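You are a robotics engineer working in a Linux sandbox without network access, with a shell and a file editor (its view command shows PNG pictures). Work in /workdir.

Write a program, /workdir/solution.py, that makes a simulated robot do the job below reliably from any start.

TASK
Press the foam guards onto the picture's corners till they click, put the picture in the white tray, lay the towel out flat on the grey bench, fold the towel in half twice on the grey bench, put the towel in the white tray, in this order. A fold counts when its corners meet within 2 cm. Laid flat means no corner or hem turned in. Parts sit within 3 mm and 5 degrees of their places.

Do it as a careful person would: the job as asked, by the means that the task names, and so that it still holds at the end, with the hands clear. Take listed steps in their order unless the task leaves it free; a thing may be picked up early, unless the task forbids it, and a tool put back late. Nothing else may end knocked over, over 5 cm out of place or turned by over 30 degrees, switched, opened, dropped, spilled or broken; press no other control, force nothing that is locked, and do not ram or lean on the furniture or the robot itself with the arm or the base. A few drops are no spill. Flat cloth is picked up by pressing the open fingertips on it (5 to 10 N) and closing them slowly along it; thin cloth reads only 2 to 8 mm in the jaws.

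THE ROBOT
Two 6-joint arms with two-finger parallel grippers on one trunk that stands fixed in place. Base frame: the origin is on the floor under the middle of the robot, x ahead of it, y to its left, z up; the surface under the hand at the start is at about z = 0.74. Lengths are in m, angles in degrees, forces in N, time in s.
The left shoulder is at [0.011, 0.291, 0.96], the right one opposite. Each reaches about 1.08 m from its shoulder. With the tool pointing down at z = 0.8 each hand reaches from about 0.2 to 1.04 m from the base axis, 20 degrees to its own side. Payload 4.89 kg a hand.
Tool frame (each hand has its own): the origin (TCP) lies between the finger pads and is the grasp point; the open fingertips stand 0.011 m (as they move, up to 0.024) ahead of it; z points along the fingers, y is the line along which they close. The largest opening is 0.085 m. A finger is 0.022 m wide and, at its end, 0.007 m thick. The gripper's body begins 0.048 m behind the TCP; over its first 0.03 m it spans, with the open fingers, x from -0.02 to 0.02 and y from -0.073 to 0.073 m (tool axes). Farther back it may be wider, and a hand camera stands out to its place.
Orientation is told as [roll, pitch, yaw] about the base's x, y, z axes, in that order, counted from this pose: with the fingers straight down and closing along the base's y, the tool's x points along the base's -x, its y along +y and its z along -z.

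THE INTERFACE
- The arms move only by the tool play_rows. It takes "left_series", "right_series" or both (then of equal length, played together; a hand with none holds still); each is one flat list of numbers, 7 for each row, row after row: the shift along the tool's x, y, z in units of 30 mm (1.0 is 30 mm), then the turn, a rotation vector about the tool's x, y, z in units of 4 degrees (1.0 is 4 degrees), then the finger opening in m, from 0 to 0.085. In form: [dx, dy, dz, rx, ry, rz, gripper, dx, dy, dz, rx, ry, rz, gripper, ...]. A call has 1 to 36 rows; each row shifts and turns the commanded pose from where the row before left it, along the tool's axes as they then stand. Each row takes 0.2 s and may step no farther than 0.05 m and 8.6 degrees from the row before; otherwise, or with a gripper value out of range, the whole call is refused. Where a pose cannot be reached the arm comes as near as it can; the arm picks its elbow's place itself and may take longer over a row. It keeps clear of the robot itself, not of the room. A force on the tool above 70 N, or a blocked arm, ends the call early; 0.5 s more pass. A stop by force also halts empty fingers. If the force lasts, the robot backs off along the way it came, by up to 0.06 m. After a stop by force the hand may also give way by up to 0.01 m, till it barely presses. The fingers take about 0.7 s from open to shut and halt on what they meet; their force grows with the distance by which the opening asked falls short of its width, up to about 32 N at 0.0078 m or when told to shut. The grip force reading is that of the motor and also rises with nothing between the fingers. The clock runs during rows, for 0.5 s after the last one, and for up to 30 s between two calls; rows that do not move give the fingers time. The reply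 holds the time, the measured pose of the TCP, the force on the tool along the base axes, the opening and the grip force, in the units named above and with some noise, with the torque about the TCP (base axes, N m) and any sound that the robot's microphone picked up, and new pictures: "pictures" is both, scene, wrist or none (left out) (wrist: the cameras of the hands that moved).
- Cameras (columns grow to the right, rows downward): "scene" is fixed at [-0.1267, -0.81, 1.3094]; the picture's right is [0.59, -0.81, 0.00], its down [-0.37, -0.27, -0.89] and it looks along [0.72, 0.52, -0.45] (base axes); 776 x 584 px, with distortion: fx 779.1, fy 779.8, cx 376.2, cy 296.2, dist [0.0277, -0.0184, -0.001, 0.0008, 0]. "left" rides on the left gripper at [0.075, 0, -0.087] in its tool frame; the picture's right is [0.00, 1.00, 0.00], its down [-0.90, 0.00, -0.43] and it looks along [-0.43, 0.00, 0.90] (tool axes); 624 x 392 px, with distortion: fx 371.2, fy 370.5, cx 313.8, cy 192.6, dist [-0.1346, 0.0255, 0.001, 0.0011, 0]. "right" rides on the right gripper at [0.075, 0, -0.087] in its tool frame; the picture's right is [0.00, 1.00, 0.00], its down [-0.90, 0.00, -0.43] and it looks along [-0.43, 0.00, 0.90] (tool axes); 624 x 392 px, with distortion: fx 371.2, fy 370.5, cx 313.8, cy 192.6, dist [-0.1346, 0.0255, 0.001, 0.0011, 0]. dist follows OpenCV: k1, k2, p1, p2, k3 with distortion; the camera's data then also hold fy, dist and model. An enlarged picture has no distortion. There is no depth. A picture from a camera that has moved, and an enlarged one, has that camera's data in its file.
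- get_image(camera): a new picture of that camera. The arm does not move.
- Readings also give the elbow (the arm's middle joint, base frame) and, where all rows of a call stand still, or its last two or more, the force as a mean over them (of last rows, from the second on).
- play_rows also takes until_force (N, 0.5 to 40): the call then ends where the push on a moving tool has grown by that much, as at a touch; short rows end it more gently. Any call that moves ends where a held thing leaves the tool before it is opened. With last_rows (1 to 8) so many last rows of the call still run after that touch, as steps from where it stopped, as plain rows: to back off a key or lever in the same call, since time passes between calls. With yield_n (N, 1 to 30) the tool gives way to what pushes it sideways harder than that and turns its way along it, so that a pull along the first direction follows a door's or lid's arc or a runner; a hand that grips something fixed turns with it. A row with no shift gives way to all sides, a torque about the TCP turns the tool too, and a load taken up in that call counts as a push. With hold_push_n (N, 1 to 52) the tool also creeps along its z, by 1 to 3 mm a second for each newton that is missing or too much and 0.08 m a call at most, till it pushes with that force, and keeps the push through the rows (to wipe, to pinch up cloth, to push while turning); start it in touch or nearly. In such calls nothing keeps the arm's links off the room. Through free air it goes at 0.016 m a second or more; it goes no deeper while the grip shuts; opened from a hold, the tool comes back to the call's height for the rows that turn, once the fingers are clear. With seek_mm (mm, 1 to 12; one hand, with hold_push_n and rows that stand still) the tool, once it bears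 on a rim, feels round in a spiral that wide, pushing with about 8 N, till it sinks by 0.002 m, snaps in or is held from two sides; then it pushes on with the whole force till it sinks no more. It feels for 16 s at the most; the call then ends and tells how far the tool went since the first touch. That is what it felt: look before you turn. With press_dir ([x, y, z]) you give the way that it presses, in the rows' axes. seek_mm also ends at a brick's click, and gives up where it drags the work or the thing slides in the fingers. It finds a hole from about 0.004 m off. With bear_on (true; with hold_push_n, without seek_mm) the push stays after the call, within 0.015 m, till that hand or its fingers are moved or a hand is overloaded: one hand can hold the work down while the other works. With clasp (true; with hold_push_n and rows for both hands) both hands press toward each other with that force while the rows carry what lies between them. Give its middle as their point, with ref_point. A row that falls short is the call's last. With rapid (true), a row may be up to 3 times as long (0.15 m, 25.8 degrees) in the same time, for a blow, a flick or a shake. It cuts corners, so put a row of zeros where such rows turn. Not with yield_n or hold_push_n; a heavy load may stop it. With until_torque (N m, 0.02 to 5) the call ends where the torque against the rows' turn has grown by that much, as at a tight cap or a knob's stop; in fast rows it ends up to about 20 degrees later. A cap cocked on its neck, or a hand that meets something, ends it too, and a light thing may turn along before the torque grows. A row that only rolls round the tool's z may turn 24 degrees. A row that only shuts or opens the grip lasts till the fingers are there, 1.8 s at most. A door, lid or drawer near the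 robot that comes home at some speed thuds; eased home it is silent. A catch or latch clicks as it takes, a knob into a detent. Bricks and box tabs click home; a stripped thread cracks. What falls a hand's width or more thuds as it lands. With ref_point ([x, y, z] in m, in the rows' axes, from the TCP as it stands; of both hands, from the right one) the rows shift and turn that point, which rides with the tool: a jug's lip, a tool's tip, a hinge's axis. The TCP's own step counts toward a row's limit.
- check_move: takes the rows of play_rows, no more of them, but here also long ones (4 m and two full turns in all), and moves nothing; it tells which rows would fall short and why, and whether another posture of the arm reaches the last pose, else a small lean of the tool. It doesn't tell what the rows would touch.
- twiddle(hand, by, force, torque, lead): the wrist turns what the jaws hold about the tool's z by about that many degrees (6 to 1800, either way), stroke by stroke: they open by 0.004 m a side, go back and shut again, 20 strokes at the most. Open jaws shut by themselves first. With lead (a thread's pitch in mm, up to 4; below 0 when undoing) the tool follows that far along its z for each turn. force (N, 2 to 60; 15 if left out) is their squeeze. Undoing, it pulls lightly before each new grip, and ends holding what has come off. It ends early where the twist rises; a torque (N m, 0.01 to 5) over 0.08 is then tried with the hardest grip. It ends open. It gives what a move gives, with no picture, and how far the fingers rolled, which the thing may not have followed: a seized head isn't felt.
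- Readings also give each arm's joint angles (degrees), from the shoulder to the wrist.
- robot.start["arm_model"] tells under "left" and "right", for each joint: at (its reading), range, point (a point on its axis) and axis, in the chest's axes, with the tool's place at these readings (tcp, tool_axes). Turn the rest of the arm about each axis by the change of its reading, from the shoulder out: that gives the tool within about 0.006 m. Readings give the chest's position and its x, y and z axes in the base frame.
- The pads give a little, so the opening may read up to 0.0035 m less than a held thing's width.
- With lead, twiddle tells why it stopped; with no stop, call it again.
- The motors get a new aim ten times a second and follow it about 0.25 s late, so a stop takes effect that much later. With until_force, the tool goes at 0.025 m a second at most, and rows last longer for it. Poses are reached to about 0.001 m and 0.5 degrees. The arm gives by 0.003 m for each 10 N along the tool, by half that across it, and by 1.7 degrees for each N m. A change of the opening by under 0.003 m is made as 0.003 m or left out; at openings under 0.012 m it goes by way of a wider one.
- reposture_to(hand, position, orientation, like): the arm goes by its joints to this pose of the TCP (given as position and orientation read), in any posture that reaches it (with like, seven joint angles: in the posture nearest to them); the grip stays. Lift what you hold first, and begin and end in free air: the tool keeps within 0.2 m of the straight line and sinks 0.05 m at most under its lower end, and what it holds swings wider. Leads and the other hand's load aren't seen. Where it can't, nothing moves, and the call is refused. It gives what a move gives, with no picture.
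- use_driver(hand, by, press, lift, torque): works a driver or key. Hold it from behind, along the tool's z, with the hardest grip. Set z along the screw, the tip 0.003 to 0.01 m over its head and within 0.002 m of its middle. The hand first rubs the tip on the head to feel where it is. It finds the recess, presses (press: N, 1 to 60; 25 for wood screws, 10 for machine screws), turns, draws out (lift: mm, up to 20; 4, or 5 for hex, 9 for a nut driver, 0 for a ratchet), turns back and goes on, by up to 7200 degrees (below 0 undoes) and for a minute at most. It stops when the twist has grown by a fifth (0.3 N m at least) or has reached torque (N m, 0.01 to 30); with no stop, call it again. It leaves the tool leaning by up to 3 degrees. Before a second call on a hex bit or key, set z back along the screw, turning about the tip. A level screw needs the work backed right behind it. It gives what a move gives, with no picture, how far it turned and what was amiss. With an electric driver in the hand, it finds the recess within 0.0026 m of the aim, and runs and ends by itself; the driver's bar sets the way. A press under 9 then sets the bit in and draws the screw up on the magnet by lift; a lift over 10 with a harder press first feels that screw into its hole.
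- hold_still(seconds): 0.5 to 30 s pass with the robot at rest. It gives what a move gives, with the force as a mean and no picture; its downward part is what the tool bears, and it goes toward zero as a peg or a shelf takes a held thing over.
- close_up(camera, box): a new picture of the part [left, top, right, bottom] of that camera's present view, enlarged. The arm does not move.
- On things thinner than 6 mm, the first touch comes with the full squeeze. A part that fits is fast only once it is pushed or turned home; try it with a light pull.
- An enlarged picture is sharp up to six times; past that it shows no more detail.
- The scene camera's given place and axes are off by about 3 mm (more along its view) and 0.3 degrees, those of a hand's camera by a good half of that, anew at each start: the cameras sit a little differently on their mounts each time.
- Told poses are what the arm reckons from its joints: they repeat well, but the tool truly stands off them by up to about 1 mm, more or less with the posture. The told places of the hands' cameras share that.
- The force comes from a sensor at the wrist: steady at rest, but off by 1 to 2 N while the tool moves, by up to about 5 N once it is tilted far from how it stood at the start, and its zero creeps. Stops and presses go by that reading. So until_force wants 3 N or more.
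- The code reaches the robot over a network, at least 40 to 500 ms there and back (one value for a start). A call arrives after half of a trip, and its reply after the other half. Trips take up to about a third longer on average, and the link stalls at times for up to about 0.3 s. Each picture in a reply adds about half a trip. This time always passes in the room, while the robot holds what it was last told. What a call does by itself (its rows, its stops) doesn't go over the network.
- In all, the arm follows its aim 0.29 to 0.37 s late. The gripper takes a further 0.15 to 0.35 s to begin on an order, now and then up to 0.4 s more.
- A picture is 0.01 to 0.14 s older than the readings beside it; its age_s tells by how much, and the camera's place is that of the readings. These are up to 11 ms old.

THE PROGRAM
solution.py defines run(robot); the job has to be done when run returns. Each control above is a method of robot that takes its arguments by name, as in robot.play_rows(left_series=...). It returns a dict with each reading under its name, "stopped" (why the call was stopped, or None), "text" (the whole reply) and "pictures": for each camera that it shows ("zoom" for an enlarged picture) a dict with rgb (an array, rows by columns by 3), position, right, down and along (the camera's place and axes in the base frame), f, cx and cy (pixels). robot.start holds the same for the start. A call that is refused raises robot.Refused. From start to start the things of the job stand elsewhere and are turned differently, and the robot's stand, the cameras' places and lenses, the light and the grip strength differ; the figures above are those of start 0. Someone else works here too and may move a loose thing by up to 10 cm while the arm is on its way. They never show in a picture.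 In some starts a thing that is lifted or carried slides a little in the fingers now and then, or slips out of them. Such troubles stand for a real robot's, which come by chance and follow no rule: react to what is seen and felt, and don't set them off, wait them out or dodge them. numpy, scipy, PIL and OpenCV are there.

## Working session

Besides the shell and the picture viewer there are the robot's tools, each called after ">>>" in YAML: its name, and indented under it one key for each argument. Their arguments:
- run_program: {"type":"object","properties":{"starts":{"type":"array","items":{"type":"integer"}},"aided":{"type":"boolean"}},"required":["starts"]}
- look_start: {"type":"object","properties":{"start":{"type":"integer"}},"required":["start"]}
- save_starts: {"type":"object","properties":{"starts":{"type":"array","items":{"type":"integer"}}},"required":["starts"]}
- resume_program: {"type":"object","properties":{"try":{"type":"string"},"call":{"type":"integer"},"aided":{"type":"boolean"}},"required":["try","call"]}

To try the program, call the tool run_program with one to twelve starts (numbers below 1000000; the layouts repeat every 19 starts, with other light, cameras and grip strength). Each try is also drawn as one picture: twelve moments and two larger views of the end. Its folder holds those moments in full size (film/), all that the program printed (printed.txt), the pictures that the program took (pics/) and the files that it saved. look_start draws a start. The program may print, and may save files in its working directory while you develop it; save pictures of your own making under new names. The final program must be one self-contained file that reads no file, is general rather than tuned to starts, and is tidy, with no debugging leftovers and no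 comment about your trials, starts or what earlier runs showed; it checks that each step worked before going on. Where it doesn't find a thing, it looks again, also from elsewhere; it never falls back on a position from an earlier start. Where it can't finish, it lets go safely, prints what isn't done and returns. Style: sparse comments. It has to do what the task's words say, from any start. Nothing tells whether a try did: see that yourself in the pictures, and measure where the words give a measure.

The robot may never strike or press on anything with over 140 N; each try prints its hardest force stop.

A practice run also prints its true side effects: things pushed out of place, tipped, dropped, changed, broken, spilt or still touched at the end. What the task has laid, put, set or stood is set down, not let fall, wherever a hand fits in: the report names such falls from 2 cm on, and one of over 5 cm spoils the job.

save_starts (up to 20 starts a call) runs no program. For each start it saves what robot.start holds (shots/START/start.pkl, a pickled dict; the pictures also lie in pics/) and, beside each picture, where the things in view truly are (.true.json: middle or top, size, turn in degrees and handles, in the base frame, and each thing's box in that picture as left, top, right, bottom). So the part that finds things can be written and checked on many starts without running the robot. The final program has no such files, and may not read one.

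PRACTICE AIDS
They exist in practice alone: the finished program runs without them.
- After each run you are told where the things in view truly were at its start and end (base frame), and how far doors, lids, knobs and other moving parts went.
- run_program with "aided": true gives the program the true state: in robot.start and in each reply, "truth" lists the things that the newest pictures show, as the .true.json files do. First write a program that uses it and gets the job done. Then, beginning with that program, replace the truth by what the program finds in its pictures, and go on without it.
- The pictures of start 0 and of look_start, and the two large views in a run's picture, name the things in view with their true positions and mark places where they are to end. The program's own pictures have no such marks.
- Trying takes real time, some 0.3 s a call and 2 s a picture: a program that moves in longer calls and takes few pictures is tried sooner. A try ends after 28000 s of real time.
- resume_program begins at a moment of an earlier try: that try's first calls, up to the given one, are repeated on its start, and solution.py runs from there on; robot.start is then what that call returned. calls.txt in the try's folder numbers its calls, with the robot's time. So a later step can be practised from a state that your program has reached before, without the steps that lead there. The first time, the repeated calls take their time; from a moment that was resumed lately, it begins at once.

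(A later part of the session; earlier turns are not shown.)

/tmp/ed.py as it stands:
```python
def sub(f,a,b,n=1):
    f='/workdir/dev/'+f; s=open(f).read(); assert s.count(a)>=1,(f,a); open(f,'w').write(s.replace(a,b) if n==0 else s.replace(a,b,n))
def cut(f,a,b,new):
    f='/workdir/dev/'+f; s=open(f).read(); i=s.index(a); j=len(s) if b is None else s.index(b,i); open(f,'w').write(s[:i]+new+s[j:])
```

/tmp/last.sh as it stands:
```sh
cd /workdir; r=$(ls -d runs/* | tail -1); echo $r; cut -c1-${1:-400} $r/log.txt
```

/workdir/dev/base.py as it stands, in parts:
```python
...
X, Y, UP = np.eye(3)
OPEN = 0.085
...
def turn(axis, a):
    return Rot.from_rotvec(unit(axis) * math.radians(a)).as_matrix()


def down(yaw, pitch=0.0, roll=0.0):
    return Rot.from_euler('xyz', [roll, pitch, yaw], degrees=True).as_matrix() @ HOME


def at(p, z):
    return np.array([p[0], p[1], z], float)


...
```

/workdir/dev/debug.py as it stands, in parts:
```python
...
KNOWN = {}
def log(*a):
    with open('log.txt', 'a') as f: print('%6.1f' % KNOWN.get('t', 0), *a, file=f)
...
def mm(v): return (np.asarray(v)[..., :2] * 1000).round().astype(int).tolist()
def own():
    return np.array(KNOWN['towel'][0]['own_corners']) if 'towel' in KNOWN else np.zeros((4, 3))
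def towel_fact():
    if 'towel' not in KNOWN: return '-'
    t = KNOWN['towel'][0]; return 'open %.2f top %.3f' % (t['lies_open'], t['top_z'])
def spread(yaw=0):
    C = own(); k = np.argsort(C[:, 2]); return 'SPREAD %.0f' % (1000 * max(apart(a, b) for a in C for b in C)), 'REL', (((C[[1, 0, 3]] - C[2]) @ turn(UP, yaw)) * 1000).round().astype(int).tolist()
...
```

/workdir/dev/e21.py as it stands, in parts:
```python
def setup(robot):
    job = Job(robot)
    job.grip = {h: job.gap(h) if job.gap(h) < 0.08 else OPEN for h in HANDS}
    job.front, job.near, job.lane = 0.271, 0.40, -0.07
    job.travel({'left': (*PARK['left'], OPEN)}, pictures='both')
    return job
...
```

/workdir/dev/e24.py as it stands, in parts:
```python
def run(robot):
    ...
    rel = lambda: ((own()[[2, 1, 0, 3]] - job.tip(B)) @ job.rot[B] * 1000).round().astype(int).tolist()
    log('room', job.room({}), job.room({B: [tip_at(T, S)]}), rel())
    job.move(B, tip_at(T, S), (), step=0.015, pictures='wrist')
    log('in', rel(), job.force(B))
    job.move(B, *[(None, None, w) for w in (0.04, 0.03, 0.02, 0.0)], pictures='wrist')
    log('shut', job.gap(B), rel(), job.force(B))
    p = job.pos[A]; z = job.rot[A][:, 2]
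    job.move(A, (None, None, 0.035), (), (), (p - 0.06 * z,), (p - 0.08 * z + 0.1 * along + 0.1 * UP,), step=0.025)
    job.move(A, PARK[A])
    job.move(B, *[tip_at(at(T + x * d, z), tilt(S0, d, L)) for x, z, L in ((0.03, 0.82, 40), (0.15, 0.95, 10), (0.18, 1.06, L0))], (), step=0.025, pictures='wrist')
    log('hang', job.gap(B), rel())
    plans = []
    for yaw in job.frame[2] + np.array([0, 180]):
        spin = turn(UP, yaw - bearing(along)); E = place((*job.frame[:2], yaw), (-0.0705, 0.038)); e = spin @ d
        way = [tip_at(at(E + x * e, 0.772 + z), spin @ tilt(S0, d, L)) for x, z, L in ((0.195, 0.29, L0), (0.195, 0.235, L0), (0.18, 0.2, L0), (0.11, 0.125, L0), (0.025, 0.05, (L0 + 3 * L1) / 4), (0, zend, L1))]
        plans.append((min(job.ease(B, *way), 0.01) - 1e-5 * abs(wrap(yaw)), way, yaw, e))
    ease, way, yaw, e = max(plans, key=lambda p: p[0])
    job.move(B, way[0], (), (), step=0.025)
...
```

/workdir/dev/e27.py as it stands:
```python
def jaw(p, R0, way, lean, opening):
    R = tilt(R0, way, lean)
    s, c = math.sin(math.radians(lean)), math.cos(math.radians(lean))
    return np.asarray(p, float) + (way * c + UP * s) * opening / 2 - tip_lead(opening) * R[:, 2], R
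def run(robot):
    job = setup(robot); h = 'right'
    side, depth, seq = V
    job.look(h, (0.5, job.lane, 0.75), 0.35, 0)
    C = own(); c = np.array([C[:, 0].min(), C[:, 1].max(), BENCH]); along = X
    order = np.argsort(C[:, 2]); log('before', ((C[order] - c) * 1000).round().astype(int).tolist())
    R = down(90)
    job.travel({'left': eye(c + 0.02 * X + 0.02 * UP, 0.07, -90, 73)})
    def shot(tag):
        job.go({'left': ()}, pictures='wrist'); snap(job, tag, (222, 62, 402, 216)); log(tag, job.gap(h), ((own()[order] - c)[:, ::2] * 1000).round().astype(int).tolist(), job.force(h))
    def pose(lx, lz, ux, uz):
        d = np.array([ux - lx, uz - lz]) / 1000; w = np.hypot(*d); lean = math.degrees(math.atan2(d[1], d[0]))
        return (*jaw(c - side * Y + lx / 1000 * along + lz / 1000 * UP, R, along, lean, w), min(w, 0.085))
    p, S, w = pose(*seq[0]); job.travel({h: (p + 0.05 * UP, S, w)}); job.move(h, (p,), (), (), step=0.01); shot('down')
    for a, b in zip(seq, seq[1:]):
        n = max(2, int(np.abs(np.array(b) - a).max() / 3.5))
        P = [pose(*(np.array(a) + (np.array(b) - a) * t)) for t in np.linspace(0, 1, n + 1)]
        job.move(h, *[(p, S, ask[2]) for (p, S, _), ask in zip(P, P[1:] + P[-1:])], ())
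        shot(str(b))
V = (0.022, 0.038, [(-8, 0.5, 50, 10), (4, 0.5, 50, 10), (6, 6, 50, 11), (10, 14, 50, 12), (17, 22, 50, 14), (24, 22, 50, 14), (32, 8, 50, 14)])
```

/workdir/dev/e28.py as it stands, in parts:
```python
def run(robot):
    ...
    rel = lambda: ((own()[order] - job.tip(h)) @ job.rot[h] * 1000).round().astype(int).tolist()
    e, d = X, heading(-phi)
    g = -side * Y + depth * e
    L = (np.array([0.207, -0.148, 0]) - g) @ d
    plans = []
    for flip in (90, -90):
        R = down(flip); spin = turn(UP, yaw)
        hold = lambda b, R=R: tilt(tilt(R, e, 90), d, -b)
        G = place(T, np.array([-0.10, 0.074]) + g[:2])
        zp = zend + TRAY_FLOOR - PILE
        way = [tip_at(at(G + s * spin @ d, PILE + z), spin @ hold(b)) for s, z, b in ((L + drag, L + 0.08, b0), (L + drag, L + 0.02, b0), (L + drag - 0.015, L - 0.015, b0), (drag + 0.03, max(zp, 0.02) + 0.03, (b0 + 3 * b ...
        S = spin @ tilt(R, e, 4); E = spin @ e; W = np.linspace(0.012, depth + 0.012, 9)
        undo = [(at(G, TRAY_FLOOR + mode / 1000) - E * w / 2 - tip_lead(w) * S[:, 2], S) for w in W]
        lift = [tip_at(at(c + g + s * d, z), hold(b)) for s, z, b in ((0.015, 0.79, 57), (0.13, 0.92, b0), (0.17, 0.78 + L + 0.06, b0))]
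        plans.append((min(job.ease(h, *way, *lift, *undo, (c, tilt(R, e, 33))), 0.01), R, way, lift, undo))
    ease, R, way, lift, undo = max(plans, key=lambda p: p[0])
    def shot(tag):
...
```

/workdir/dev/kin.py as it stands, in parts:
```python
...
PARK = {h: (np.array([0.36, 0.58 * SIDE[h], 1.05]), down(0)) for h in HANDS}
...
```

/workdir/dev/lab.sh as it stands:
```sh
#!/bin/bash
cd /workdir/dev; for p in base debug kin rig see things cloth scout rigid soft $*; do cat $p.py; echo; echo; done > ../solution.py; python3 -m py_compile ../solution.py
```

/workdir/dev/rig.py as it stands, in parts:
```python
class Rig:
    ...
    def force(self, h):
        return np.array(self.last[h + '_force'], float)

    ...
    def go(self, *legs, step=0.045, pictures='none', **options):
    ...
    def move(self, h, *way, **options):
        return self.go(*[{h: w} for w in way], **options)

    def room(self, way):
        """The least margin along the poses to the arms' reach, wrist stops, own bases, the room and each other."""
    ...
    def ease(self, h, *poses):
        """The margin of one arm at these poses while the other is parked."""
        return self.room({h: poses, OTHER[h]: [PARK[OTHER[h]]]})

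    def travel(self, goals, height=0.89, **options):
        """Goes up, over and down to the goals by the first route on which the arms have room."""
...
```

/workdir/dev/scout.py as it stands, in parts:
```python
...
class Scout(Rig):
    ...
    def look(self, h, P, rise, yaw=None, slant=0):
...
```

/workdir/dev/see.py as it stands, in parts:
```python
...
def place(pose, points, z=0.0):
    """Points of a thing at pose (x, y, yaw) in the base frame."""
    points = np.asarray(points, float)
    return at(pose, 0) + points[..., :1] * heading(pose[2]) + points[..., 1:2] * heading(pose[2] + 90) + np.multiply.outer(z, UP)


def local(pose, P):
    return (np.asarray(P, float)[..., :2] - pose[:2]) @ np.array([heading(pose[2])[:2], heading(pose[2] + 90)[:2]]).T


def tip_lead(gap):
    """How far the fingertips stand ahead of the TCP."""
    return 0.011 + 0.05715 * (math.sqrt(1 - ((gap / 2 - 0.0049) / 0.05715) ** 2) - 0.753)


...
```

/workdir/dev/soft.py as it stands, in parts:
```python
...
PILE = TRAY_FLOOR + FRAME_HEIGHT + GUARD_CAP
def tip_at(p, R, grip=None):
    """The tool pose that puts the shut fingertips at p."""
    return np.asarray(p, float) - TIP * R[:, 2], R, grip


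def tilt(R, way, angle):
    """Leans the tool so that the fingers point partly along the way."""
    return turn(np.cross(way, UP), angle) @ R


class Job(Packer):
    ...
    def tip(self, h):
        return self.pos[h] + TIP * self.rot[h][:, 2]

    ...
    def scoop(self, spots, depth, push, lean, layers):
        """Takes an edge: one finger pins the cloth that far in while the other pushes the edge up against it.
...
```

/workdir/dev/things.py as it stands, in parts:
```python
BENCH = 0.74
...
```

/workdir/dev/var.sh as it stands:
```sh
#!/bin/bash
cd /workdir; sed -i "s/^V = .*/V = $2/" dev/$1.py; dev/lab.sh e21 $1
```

View /workdir/pics/s.png

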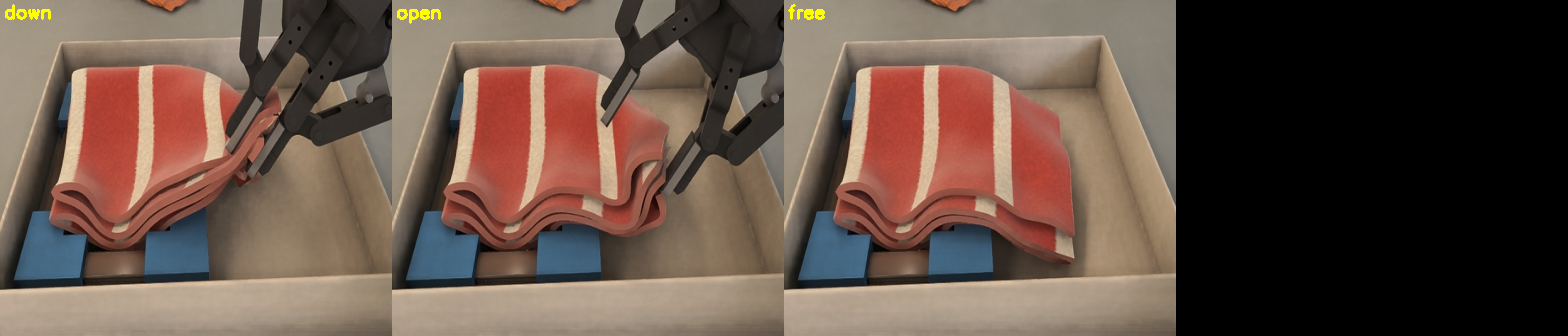

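```bash
cd /workdir; sed -i 's/np.array(\[-0.10, 0.074\])/np.array([-0.12, 0.078])/' dev/e28.py; dev/var.sh e28 "(0.02, 0.06, 30, 0.035, 75, 55, 0.065, 0, 0)"
```

```text
(no output)
```

>>> resume_program:
  try: "052_start16"
  call: 135
  aided: true

```text
start 16: the program ran to its end; ended at 466 s after 12 calls; force stops 0; side effects: none; picture: runs/054_start16/film.png
truly, at the start (base frame, m): corner guard middle [0.379, -0.089, 0.763], turned -4.0 degrees; corner guard middle [0.384, -0.013, 0.763], turned -4.0 degrees; corner guard middle [0.479, -0.095, 0.763], turned -4.0 degrees; corner guard middle [0.484, -0.02, 0.763], turned -4.0 degrees; picture middle [0.442, 0.111, 0.764], turned -4.0 degrees; white tray top [0.478, -0.543, 0.744], turned -68.0 degrees; towel middle [0.503, -0.222, 0.76], its own corners [[0.477, -0.264, 0.743], [0.588, -0.299, 0.744], [0.503, -0.093, 0.783], [0.355, -0.272, 0.743]], 30% lying open; grey bench top [0.67, -0.27, 0.74], turned -90.0 degrees; picture board middle [0.437, 0.033, 0.749], turned -4.0 degrees; white tray middle [0.478, -0.543, 0.767], turned -68.0 degrees
truly, at the end (base frame, m): corner guard middle [0.605, -0.563, 0.763], turned 112.0 degrees; corner guard middle [0.519, -0.598, 0.763], turned 21.0 degrees; corner guard middle [0.555, -0.439, 0.763], turned -158.0 degrees; corner guard middle [0.468, -0.475, 0.763], turned -68.0 degrees; picture middle [0.537, -0.519, 0.754], turned 112.0 degrees; white tray top [0.478, -0.543, 0.744], turned -68.0 degrees; towel middle [0.48, -0.541, 0.771], its own corners [[0.365, -0.5, 0.759], [0.365, -0.507, 0.752], [0.37, -0.506, 0.747], [0.369, -0.514, 0.764]], 24% lying open; grey bench top [0.67, -0.27, 0.74], turned -90.0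 degrees; white tray middle [0.478, -0.543, 0.767], turned -68.0 degrees; orange t-shirt middle [0.671, -0.87, 0.772], its own corners (two of the hem, then the upper outer ends) [[0.586, -0.885, 0.742], [0.663, -0.867, 0.741], [0.719, -0.969, 0.741], [0.614, -0.796, 0.741]], the middle of its top edge [0.761, -0.898, 0.742], 20% lying open; picture board middle [0.438, 0.285, 0.749], turned -5.0 degrees
```

```bash
bash /tmp/last.sh; cd /workdir; dev/var.sh e28 "(0.026, 0.066, 25, 0.03, 75, 60, 0.07, 0, 0)"
```

```text
runs/054_start16
 442.2 scoop [(0.0135, 0.7468)]
 456.4 down 0.012 [[12, -10, 4], [15, -4, -7], [13, -3, -40], [8, -2, -44]] [ 2.1 -1.6 -0.6]
 465.5 V (0.02, 0.06, 30, 0.035, 75, 55, 0.065, 0, 0) ease 0.001 22 DELTA [[-6, 0], [-7, 1], [-13, -6]] SPREAD 15 c [-86, 75] [747. 752. 759. 764.] open 0.24 top 0.795
```

>>> resume_program:
  try: "052_start16"
  call: 135
  aided: true

```text
start 16: the program ran to its end; ended at 465 s after 12 calls; force stops 0; side effects: none; picture: runs/055_start16/film.png
truly, at the start (base frame, m): corner guard middle [0.379, -0.089, 0.763], turned -4.0 degrees; corner guard middle [0.384, -0.013, 0.763], turned -4.0 degrees; corner guard middle [0.479, -0.095, 0.763], turned -4.0 degrees; corner guard middle [0.484, -0.02, 0.763], turned -4.0 degrees; picture middle [0.442, 0.111, 0.764], turned -4.0 degrees; white tray top [0.478, -0.543, 0.744], turned -68.0 degrees; towel middle [0.503, -0.222, 0.76], its own corners [[0.477, -0.264, 0.743], [0.588, -0.299, 0.744], [0.503, -0.093, 0.783], [0.355, -0.272, 0.743]], 30% lying open; grey bench top [0.67, -0.27, 0.74], turned -90.0 degrees; picture board middle [0.437, 0.033, 0.749], turned -4.0 degrees; white tray middle [0.478, -0.543, 0.767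], turned -68.0 degrees
truly, at the end (base frame, m): corner guard middle [0.605, -0.563, 0.763], turned 112.0 degrees; corner guard middle [0.519, -0.598, 0.763], turned 21.0 degrees; corner guard middle [0.555, -0.439, 0.763], turned -158.0 degrees; corner guard middle [0.468, -0.475, 0.763], turned -68.0 degrees; picture middle [0.537, -0.519, 0.754], turned 112.0 degrees; white tray top [0.478, -0.543, 0.744], turned -68.0 degrees; towel middle [0.475, -0.538, 0.772], its own corners [[0.36, -0.509, 0.753], [0.363, -0.514, 0.747], [0.393, -0.495, 0.747], [0.366, -0.519, 0.762]], 24% lying open; grey bench top [0.67, -0.27, 0.74], turned -90.0 degrees; white tray middle [0.478, -0.543, 0.767], turned -68.0 degrees; orange t-shirt middle [0.671, -0.87, 0.772], its own corners (two of the hem, then the upper outer ends) [[0.586, -0.885, 0.742], [0.663, -0.867, 0.741], [0.719, -0.969, 0.741], [0.614, -0.796, 0.741]], the middle of its top edge [0.761, -0.898, 0.742], 20% lying open; picture board middle [0.438, 0.285, 0.749], turned -5.0 degrees
```

```bash
bash /tmp/last.sh
```

```text
runs/055_start16
 442.0 scoop [(0.0152, 0.7463)]
 455.8 down 0.0145 [[18, -5, 2], [19, -6, -6], [25, -9, -17], [15, -6, -48]] [ 1.3 -0.5 -0.6]
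 464.5 V (0.026, 0.066, 25, 0.03, 75, 60, 0.07, 0, 0) ease 0.010 22 DELTA [[-36, -7], [-41, -7], [-43, -11]] SPREAD 36 c [-61, 76] [747. 747. 753. 762.] open 0.24 top 0.798
```

```bash
cd /workdir; python3 - <<'E'
exec(open('/tmp/ed.py').read())
cut('e27.py',"    def pose(","    p, S, w =","""    def pose(lx, lz, lean, w):
        return (*jaw(c - side * Y + lx / 1000 * along + lz / 1000 * UP, R, along, lean, w / 1000), w / 1000)
""")
sub('e27.py',"side, depth, seq = V","side, seq = V")
sub('e27.py',"c + 0.02 * X + 0.02 * UP","c + 0.035 * X + 0.025 * UP")
sub('e27.py',"for a, b in zip(seq, seq[1:]):","for k, (a, b) in enumerate(zip(seq, seq[1:])):")
sub('e27.py',"        shot(str(b))","        if k > 1: shot(str(b))")
sub('e27.py',"; shot('down')","")
E
dev/var.sh e27 "(0.022, [(-8, 0.7, 7, 80), (4, 0.7, 7, 80), (6.5, 7, 5, 75), (12, 17, 3, 65), (21, 28, 0, 55), (32, 35, 0, 45), (31, 20, 0, 45), (32, 6, 20, 42), (36, 5, 35, 25), (36, 5, 35, 6)])"
```

```text
(no output)
```

>>> resume_program:
  try: "052_start16"
  call: 135
  aided: true

```text
start 16: the program ran to its end; ended at 479 s after 28 calls; force stops 0; side effects: hand towel is still touched; picture: runs/056_start16/film.png
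truly, at the start (base frame, m): corner guard middle [0.379, -0.089, 0.763], turned -4.0 degrees; corner guard middle [0.384, -0.013, 0.763], turned -4.0 degrees; corner guard middle [0.479, -0.095, 0.763], turned -4.0 degrees; corner guard middle [0.484, -0.02, 0.763], turned -4.0 degrees; picture middle [0.442, 0.111, 0.764], turned -4.0 degrees; white tray top [0.478, -0.543, 0.744], turned -68.0 degrees; towel middle [0.503, -0.222, 0.76], its own corners [[0.477, -0.264, 0.743], [0.588, -0.299, 0.744], [0.503, -0.093, 0.783], [0.355, -0.272, 0.743]], 30% lying open; grey bench top [0.67, -0.27, 0.74], turned -90.0 degrees; picture board middle [0.437, 0.033, 0.749], turned -4.0 degrees; white tray middle [0.478, -0.543, 0.767], turned -68.0 degrees
truly, at the end (base frame, m): corner guard middle [0.605, -0.563, 0.763], turned 112.0 degrees; corner guard middle [0.519, -0.598, 0.763], turned 21.0 degrees; corner guard middle [0.555, -0.439, 0.763], turned -158.0 degrees; corner guard middle [0.468, -0.475, 0.763], turned -68.0 degrees; picture middle [0.537, -0.519, 0.754], turned 112.0 degrees; white tray top [0.478, -0.543, 0.744], turned -68.0 degrees; towel middle [0.503, -0.01, 0.752], its own corners [[0.419, 0.064, 0.772], [0.431, 0.058, 0.754], [0.407, 0.063, 0.743], [0.414, 0.055, 0.781]], 26% lying open; grey bench top [0.67, -0.27, 0.74], turned -90.0 degrees; picture board middle [0.438, 0.285, 0.749], turned -5.0 degrees
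```

```bash
bash /tmp/last.sh; cp $(ls -d /workdir/runs/* | tail -1)/snaps.png /workdir/pics/s.png
```

```text
runs/056_start16
 429.3 before [[0, -6, 3], [1, -5, 9], [5, 0, 15], [9, -7, 26]]
 446.7 (12, 17, 3, 65) 0.0648 [[5, 3], [14, 19], [16, 24], [19, 33]] [0.2 0.  0.1]
 454.8 (21, 28, 0, 55) 0.0548 [[5, 3], [23, 30], [23, 39], [27, 49]] [-0.5 -0.7  0. ]
 458.0 (32, 35, 0, 45) 0.0447 [[5, 3], [35, 40], [40, 52], [45, 59]] [-0.1 -0.7  0. ]
 461.5 (31, 20, 0, 45) 0.0447 [[6, 3], [35, 26], [40, 43], [39, 50]] [ 0.3 -0.2  1.1]
 465.8 (32, 6, 20, 42) 0.0425 [[7, 3], [34, 16], [26, 36], [23, 42]] [ 0.  -0.7  3.8]
 469.7 (36, 5, 35, 25) 0.0248 [[13, 3], [38, 17], [25, 34], [19, 38]] [ 0.  -0.8  3.4]
 478.2 (36, 5, 35, 6) 0.008 [[10, 3], [34, 14], [22, 32], [17, 41]] [ 4.8 -0.8 10. ]
```

View /workdir/pics/s.png

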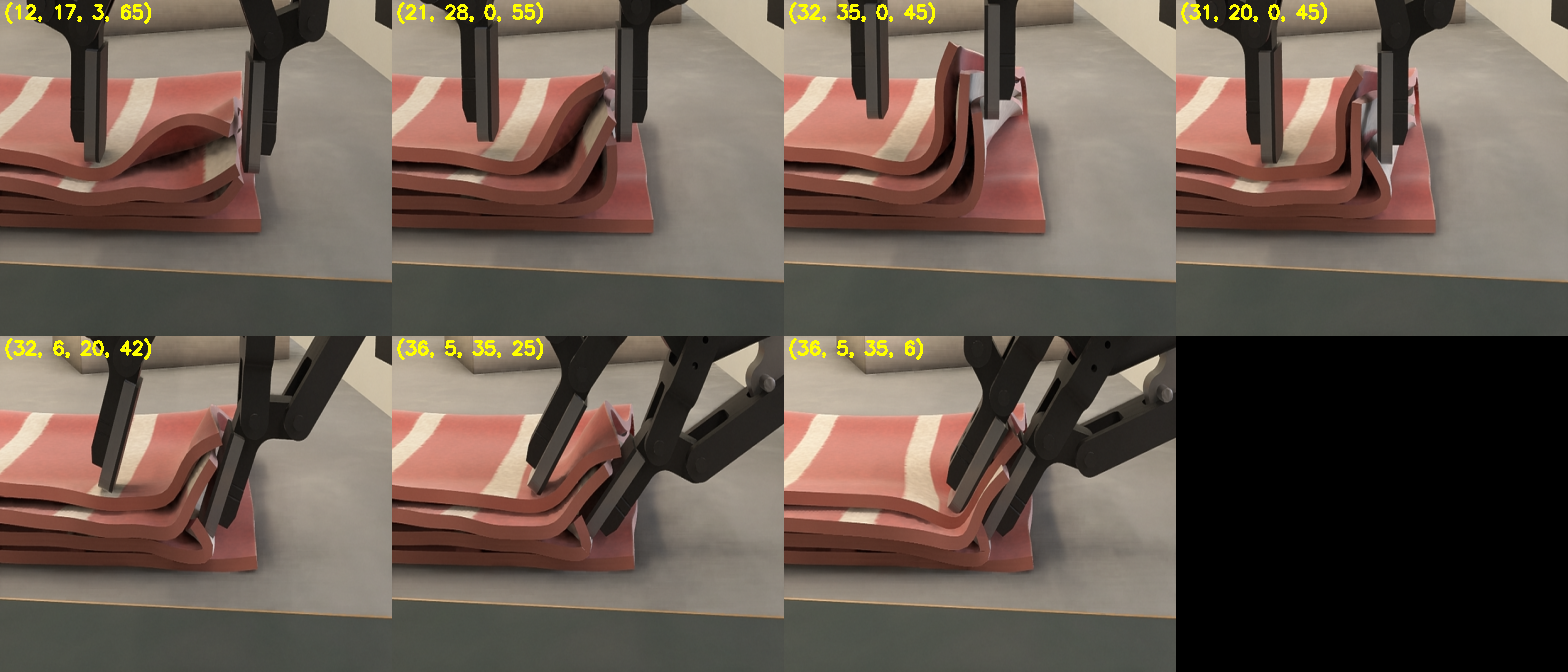

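```bash
cd /workdir; cat > dev/e30.py <<'E'
def jaw(p, R, opening):
    low = R[:, 1] * -np.sign(R[2, 1])
    return np.asarray(p, float) - low * opening / 2 - tip_lead(opening) * R[:, 2], R
def rsnap(job, tag, h='right'):
    job.go({h: ()}, pictures='wrist'); z = np.ascontiguousarray(np.rot90(job.last['pictures'][h]['rgb'][..., :3], -1))
    KNOWN.setdefault('snaps', []).append(cv2.putText(np.ascontiguousarray(z[140:476]), tag, (4, 18), 0, 0.6, (255, 255, 0), 2))
    S = KNOWN['snaps'] + [KNOWN['snaps'][0] * 0] * (-len(KNOWN['snaps']) % 4)
    cv2.imwrite('snaps.png', np.vstack([np.hstack(S[i:i + 4]) for i in range(0, len(S), 4)])[..., ::-1])
def run(robot):
    job = setup(robot); h, A = 'right', 'left'
    lx, ldepth, lift, llean, ry, rx, lean, rz, b0, b1, zend, drag, film = V
    job.look(h, (0.5, -0.45, 0.75), 0.45, 0)
    t = KNOWN['white tray'][0]; job.tray = np.array([*t['centre'][:2], t['yaw']])
    t = KNOWN['picture'][0]; job.frame = np.array([*t['centre'][:2], t['yaw']])
    job.look(h, (0.5, 0, 0.75), 0.45, 0)
    off = local(job.tray, job.frame)[1]
    yaw = job.tray[2] + 90 * (np.sign(off) if abs(off) > 0.03 else -1); T = (*job.tray[:2], yaw)
    C = own(); order = np.argsort(C[:, 2]); c = np.array([C[:, 0].min(), C[:, 1].max(), BENCH])
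    a = C[order[1:]] - C[order[0]]
    rel = lambda: ((own()[order] - job.tip(h)) @ job.rot[h] * 1000).round().astype(int).tolist()
    def shot(tag):
        if film: rsnap(job, tag); log(tag, job.gap(h), ((own()[order] - c) * 1000).round().astype(int).tolist(), job.force(h))
    L = down(180)
    job.travel({h: (c + (0.0, -0.3, 0.25), down(90), OPEN)})
    job.scoop({A: (c + lx * X, Y, L)}, ldepth, 8, 10, 4)
    start = job.tip(A)
    job.move(A, tip_at(at(start, 0.765), tilt(L, -Y, 35)), tip_at(at(start - 0.003 * Y, BENCH + lift), tilt(L, -Y, llean)), step=0.02)
    R = down(90); S = tilt(R, X, lean); q = c - ry * Y + rx * X + rz * UP
    log('room', job.room({h: [jaw(q, S, OPEN)]}))
    job.travel({h: (*jaw(q - 0.035 * X + 0.05 * UP, S, OPEN), OPEN)})
    job.move(h, jaw(q - 0.035 * X, S, OPEN), step=0.025); shot('before')
    job.move(h, jaw(q, S, OPEN), step=0.012); shot('in')
    p, z = job.pos[A], job.rot[A][:, 2]
    job.move(A, (None, None, 0.04), (), (), (p - 0.06 * z,), (p - 0.08 * z + 0.1 * Y + 0.1 * UP,), step=0.025); shot('dropped')
    W = np.linspace(OPEN, 0.015, 11)
    job.move(h, *[(*jaw(q, S, now), ask) for now, ask in zip([*W, 0.01], [*W[1:], 0, 0])]); shot('shut')
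    gap = job.gap(h)
    job.travel({A: PARK[A]})
    start = job.tip(h)
    job.move(h, *[tip_at(at(start + s * X, z), tilt(R, X, l)) for s, z, l in ((0.02, 0.80, 40), (0.14, 0.93, 20), (0.17, 1.02, 90 - b0))], step=0.025, pictures='wrist')
    log('lifted', gap, job.gap(h), rel())
    spin = turn(UP, yaw); hang = 0.18
    gx = (-0.105 if abs(off) > 0.03 else -0.095) + 0.025
    way = [tip_at(place(T, (gx + s, 0.074 - ry), PILE + z), spin @ tilt(R, X, 90 - b)) for s, z, b in ((hang + drag, hang + 0.08, b0), (hang + drag, hang + 0.02, b0), (hang + drag - 0.015, hang - 0.015, b0), (drag + 0.03, zend + 0.035, (b0 + 3 * b1) / 4), (drag * 0.5 + 0.005, zend + 0.005, b1), (0, zend, b1))]
    job.move(h, way[0], (), step=0.025)
    job.move(h, *way[1:], step=0.02, pictures='wrist')
    log('down', job.gap(h), rel(), job.force(h), 'ease %.3f' % job.ease(h, *way)); shot('down')
    p = job.pos[h] - 0.06 * job.rot[h][:, 2]
    job.move(h, (None, None, 0.04), (), (), (p,), (at(p, 0.95),), step=0.025)
    job.look(h, at(job.tray, 0.78), 0.26, yaw); shot('end')
    C = own(); D = (C[order[1:]] - C[order[0]]) @ turn(UP, yaw)
    log('V', V, round(yaw), 'DELTA', mm(D - a), spread()[0], 'c', mm(local(T, C[order[0]])), (C[order, 2] * 1000).round(), towel_fact())
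V = 0
E
dev/var.sh e30 "(0.022, 0.042, 0.068, 55, 0.072, 0.024, 45, 0.008, 75, 55, 0.025, 0.015, 1)"
```

```text
(no output)
```

>>> resume_program:
  try: "052_start16"
  call: 135
  aided: true

```text
start 16: the program ran to its end; ended at 495 s after 25 calls; force stops 0; side effects: hand towel on the floor; picture: runs/057_start16/film.png
truly, at the start (base frame, m): corner guard middle [0.379, -0.089, 0.763], turned -4.0 degrees; corner guard middle [0.384, -0.013, 0.763], turned -4.0 degrees; corner guard middle [0.479, -0.095, 0.763], turned -4.0 degrees; corner guard middle [0.484, -0.02, 0.763], turned -4.0 degrees; picture middle [0.442, 0.111, 0.764], turned -4.0 degrees; white tray top [0.478, -0.543, 0.744], turned -68.0 degrees; towel middle [0.503, -0.222, 0.76], its own corners [[0.477, -0.264, 0.743], [0.588, -0.299, 0.744], [0.503, -0.093, 0.783], [0.355, -0.272, 0.743]], 30% lying open; grey bench top [0.67, -0.27, 0.74], turned -90.0 degrees; picture board middle [0.437, 0.033, 0.749], turned -4.0 degrees; white tray middle [0.478, -0.543, 0.767], turned -68.0 degrees
truly, at the end (base frame, m): corner guard middle [0.605, -0.563, 0.763], turned 112.0 degrees; corner guard middle [0.519, -0.598, 0.763], turned 21.0 degrees; corner guard middle [0.555, -0.439, 0.763], turned -158.0 degrees; corner guard middle [0.468, -0.475, 0.763], turned -68.0 degrees; picture middle [0.537, -0.519, 0.754], turned 112.0 degrees; white tray top [0.478, -0.543, 0.744], turned -68.0 degrees; grey bench top [0.67, -0.27, 0.74], turned -90.0 degrees; white tray middle [0.478, -0.543, 0.767], turned -68.0 degrees; orange t-shirt middle [0.671, -0.87, 0.772], its own corners (two of the hem, then the upper outer ends) [[0.586, -0.885, 0.742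], [0.663, -0.867, 0.741], [0.719, -0.969, 0.741], [0.614, -0.796, 0.741]], the middle of its top edge [0.761, -0.898, 0.742], 20% lying open; picture board middle [0.438, 0.285, 0.749], turned -5.0 degrees
```

```bash
bash /tmp/last.sh; cp $(ls -d /workdir/runs/* | tail -1)/snaps.png /workdir/pics/s.png
```

```text
runs/057_start16
 447.0 scoop [(0.0135, 0.7475)]
 448.6 room -0.005299215964393879
 458.1 before 0.0853 [[41, 467, 39], [-14, 508, 299], [-24, 514, 315], [-31, 517, 317]] [ 0.7 -1.6 -0.1]
 460.6 in 0.0853 [[42, 466, 39], [-14, 507, 299], [-24, 514, 315], [-31, 517, 317]] [ 1.3 -0.8  0.2]
 465.8 dropped 0.0853 [[44, 546, -737], [76, 556, -728], [1, 673, -725], [-3, 671, -731]] [ 1.3 -0.7  0.1]
 470.5 shut 0.0 [[44, 546, -737], [76, 556, -728], [1, 673, -725], [-3, 671, -731]] [ 1.  -0.9  0. ]
 476.3 lifted 0.0 0.0 [[-618, 410, 943], [-628, 377, 942], [-745, 449, 920], [-743, 454, 925]]
 485.6   ! 21 right hand out of reach, approached as far as the arm can: row 17 (row 17: joint 6 at its end (1 is at the shoulder); short by 0.009 m and 1.0 degrees)
 485.6 down 0.0 [[-1090, 67, 918], [-1087, 34, 928], [-1224, 55, 911], [-1223, 62, 914]] [ 1.5 -1.1  0. ] ease -0.004
 486.7 down 0.0 [[44, 546, -737], [76, 556, -728], [1, 673, -725], [-3, 671, -731]] [ 1.4 -1.   0. ]
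 489.1   ! 23 right hand out of reach, approached as far as the arm can: row 4 (row 4: joint 6 at its end (1 is at the shoulder); short by 0.011 m and 1.0 degrees)
 489.1 tight route -0.002 {'right': array([ 0.52, -0.53,  0.93])}
 494.7 end 0.0853 [[44, 546, -737], [76, 556, -728], [1, 673, -725], [-3, 671, -731]] [-0.3  0.   0.2]
 494.7 V (0.022, 0.042, 0.068, 55, 0.072, 0.024, 45, 0.008, 75, 55, 0.025, 0.015, 1) 22 DELTA [[32, -4], [3, 128], [-6, 135]] SPREAD 140 c [398, 1085] [ 3. 12. 15.  9.] open 0.30 top 0.058
```

View /workdir/pics/s.png

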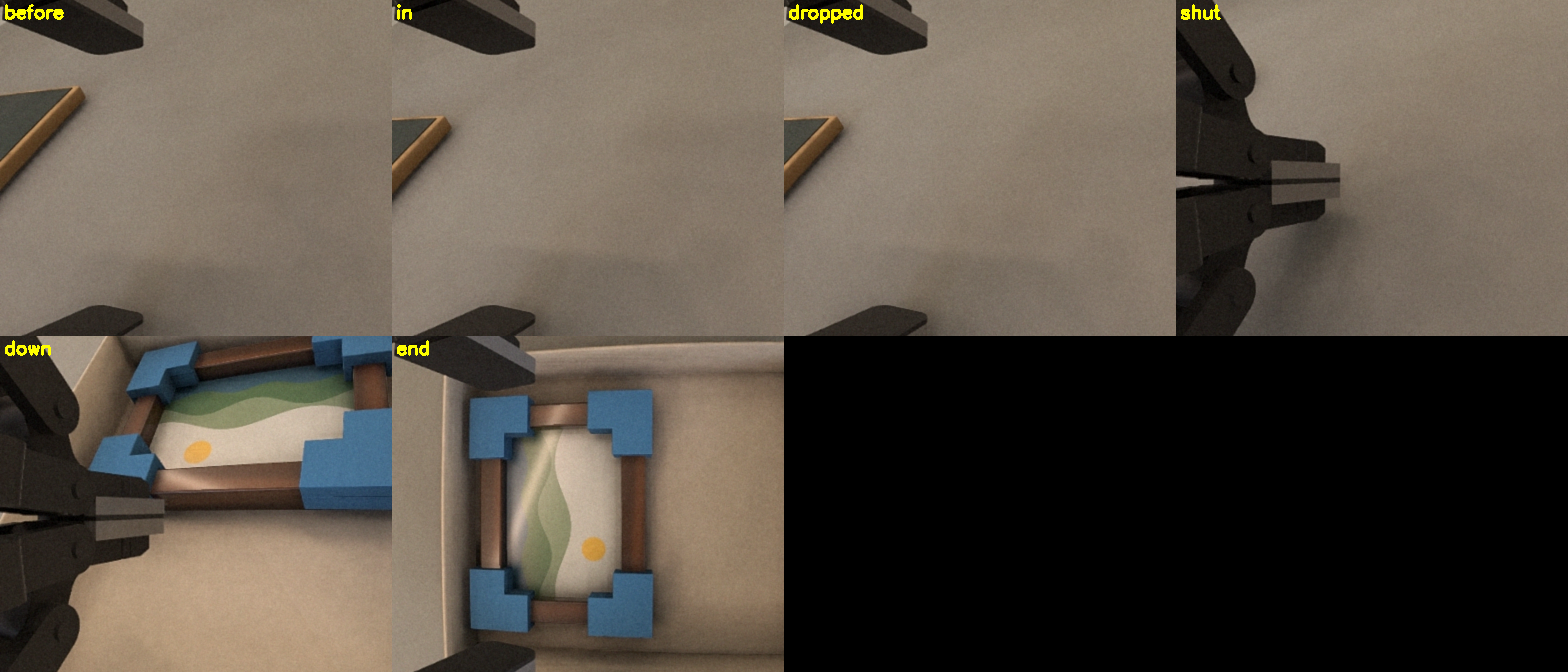

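```bash
cd /workdir; python3 - <<'E'
exec(open('/tmp/ed.py').read())
sub('e30.py',"    job.travel({h: (c + (0.0, -0.3, 0.25), down(90), OPEN)})\n","    job.travel({h: (c + (0.0, -0.27, 0.12), tilt(down(90), X, 20), OPEN)})\n")
sub('e30.py',"    job.travel({h: (*jaw(q - 0.035 * X + 0.05 * UP, S, OPEN), OPEN)})\n","    job.move(h, jaw(q - 0.04 * X - 0.06 * Y + 0.03 * UP, S, OPEN))\n")
sub('e30.py',"    job.travel({A: PARK[A]})\n","    job.move(A, PARK[A])\n")
sub('e30.py',"log('room', job.room({h: [jaw(q, S, OPEN)]}))","log('room', job.room({h: [jaw(q, S, OPEN)]}), job.ease(h, jaw(q, S, OPEN)), job.pos['right'])")
E
dev/lab.sh e21 e30
```

```text
(no output)
```

>>> resume_program:
  try: "044_start16"
  call: 125
  aided: true

```text
start 16: the program ran to its end; ended at 471 s after 25 calls; force stops 0; side effects: none; picture: runs/058_start16/film.png
truly, at the start (base frame, m): corner guard middle [0.379, -0.089, 0.763], turned -4.0 degrees; corner guard middle [0.384, -0.013, 0.763], turned -4.0 degrees; corner guard middle [0.479, -0.095, 0.763], turned -4.0 degrees; corner guard middle [0.484, -0.02, 0.763], turned -4.0 degrees; picture middle [0.442, 0.111, 0.764], turned -4.0 degrees; white tray top [0.478, -0.543, 0.744], turned -68.0 degrees; towel middle [0.503, -0.222, 0.76], its own corners [[0.477, -0.264, 0.743], [0.588, -0.299, 0.744], [0.503, -0.093, 0.783], [0.355, -0.272, 0.743]], 30% lying open; grey bench top [0.67, -0.27, 0.74], turned -90.0 degrees; picture board middle [0.437, 0.033, 0.749], turned -4.0 degrees; white tray middle [0.478, -0.543, 0.767], turned -68.0 degrees
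truly, at the end (base frame, m): corner guard middle [0.521, -0.471, 0.763], turned -158.0 degrees; corner guard middle [0.397, -0.522, 0.763], turned -68.0 degrees; corner guard middle [0.433, -0.608, 0.763], turned 22.0 degrees; picture middle [0.477, -0.54, 0.754], turned -158.0 degrees; white tray top [0.478, -0.543, 0.744], turned -68.0 degrees; towel middle [0.48, -0.533, 0.782], its own corners [[0.615, -0.562, 0.773], [0.605, -0.565, 0.767], [0.448, -0.584, 0.754], [0.614, -0.539, 0.779]], 25% lying open; grey bench top [0.67, -0.27, 0.74], turned -90.0 degrees; white tray middle [0.478, -0.543, 0.767], turned -68.0 degrees; orange t-shirt middle [0.671, -0.87, 0.772], its own corners (two of the hem, then the upper outer ends) [[0.586, -0.885, 0.742], [0.663, -0.867, 0.741], [0.719, -0.969, 0.741], [0.614, -0.796, 0.741]], the middle of its top edge [0.761, -0.898, 0.742], 20% lying open; picture board middle [0.438, 0.285, 0.749], turned -5.0 degrees
```

```bash
bash /tmp/last.sh; cp $(ls -d /workdir/runs/* | tail -1)/snaps.png /workdir/pics/s.png
```

```text
runs/058_start16
 423.1 scoop [(0.0145, 0.7468)]
 424.7 room -0.004318021935420662 0.1193331325675334 [ 0.397 -0.204  0.86 ]
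 428.7 before 0.0848 [[-14, -9, 8], [4, -26, 68], [5, -24, 72], [9, -18, 89]] [ 0.4 -2.6 -0.1]
 431.2 in 0.0848 [[-9, -21, 6], [4, -27, 68], [5, -24, 72], [9, -18, 89]] [ 0.3 -1.8  0.4]
 434.0   ! 14 left hand out of reach, approached as far as the arm can: row 6 (row 6: joint 6 at its end (1 is at the shoulder); short by 0.022 m and 1.0 degrees)
 435.0 dropped 0.0848 [[-12, -25, 3], [-14, -20, 7], [-15, -13, 12], [-12, -19, 24]] [ 0.3 -1.7  0.1]
 440.1 shut 0.0095 [[-11, -26, 3], [-20, -18, 21], [-20, -10, 25], [-13, -12, 41]] [ 1.9 -1.8  5.2]
 450.3 lifted 0.0095 0.0085 [[-53, 45, 4], [-58, 24, -37], [-66, 20, -43], [-62, -7, -49]]
 461.0 down 0.008 [[-25, -68, 100], [-63, 23, -29], [-66, 21, -39], [-56, -5, -49]] [-2.3  0.3 -0.1] ease 0.116
 462.2 down 0.008 [[51, -650, 14], [202, -630, 68], [208, -632, 78], [190, -627, 100]] [-2.2  0.4 -0.2]
 470.9 end 0.0853 [[51, -650, 14], [208, -631, 27], [218, -628, 33], [217, -605, 39]] [ 0.3 -0.6 -0.8]
 470.9 V (0.022, 0.042, 0.068, 55, 0.072, 0.024, 45, 0.008, 75, 55, 0.025, 0.015, 1) -158 DELTA [[-154, 40], [-168, 36], [-180, 21]] SPREAD 172 c [43, 27] [754. 767. 773. 779.] open 0.25 top 0.821
```

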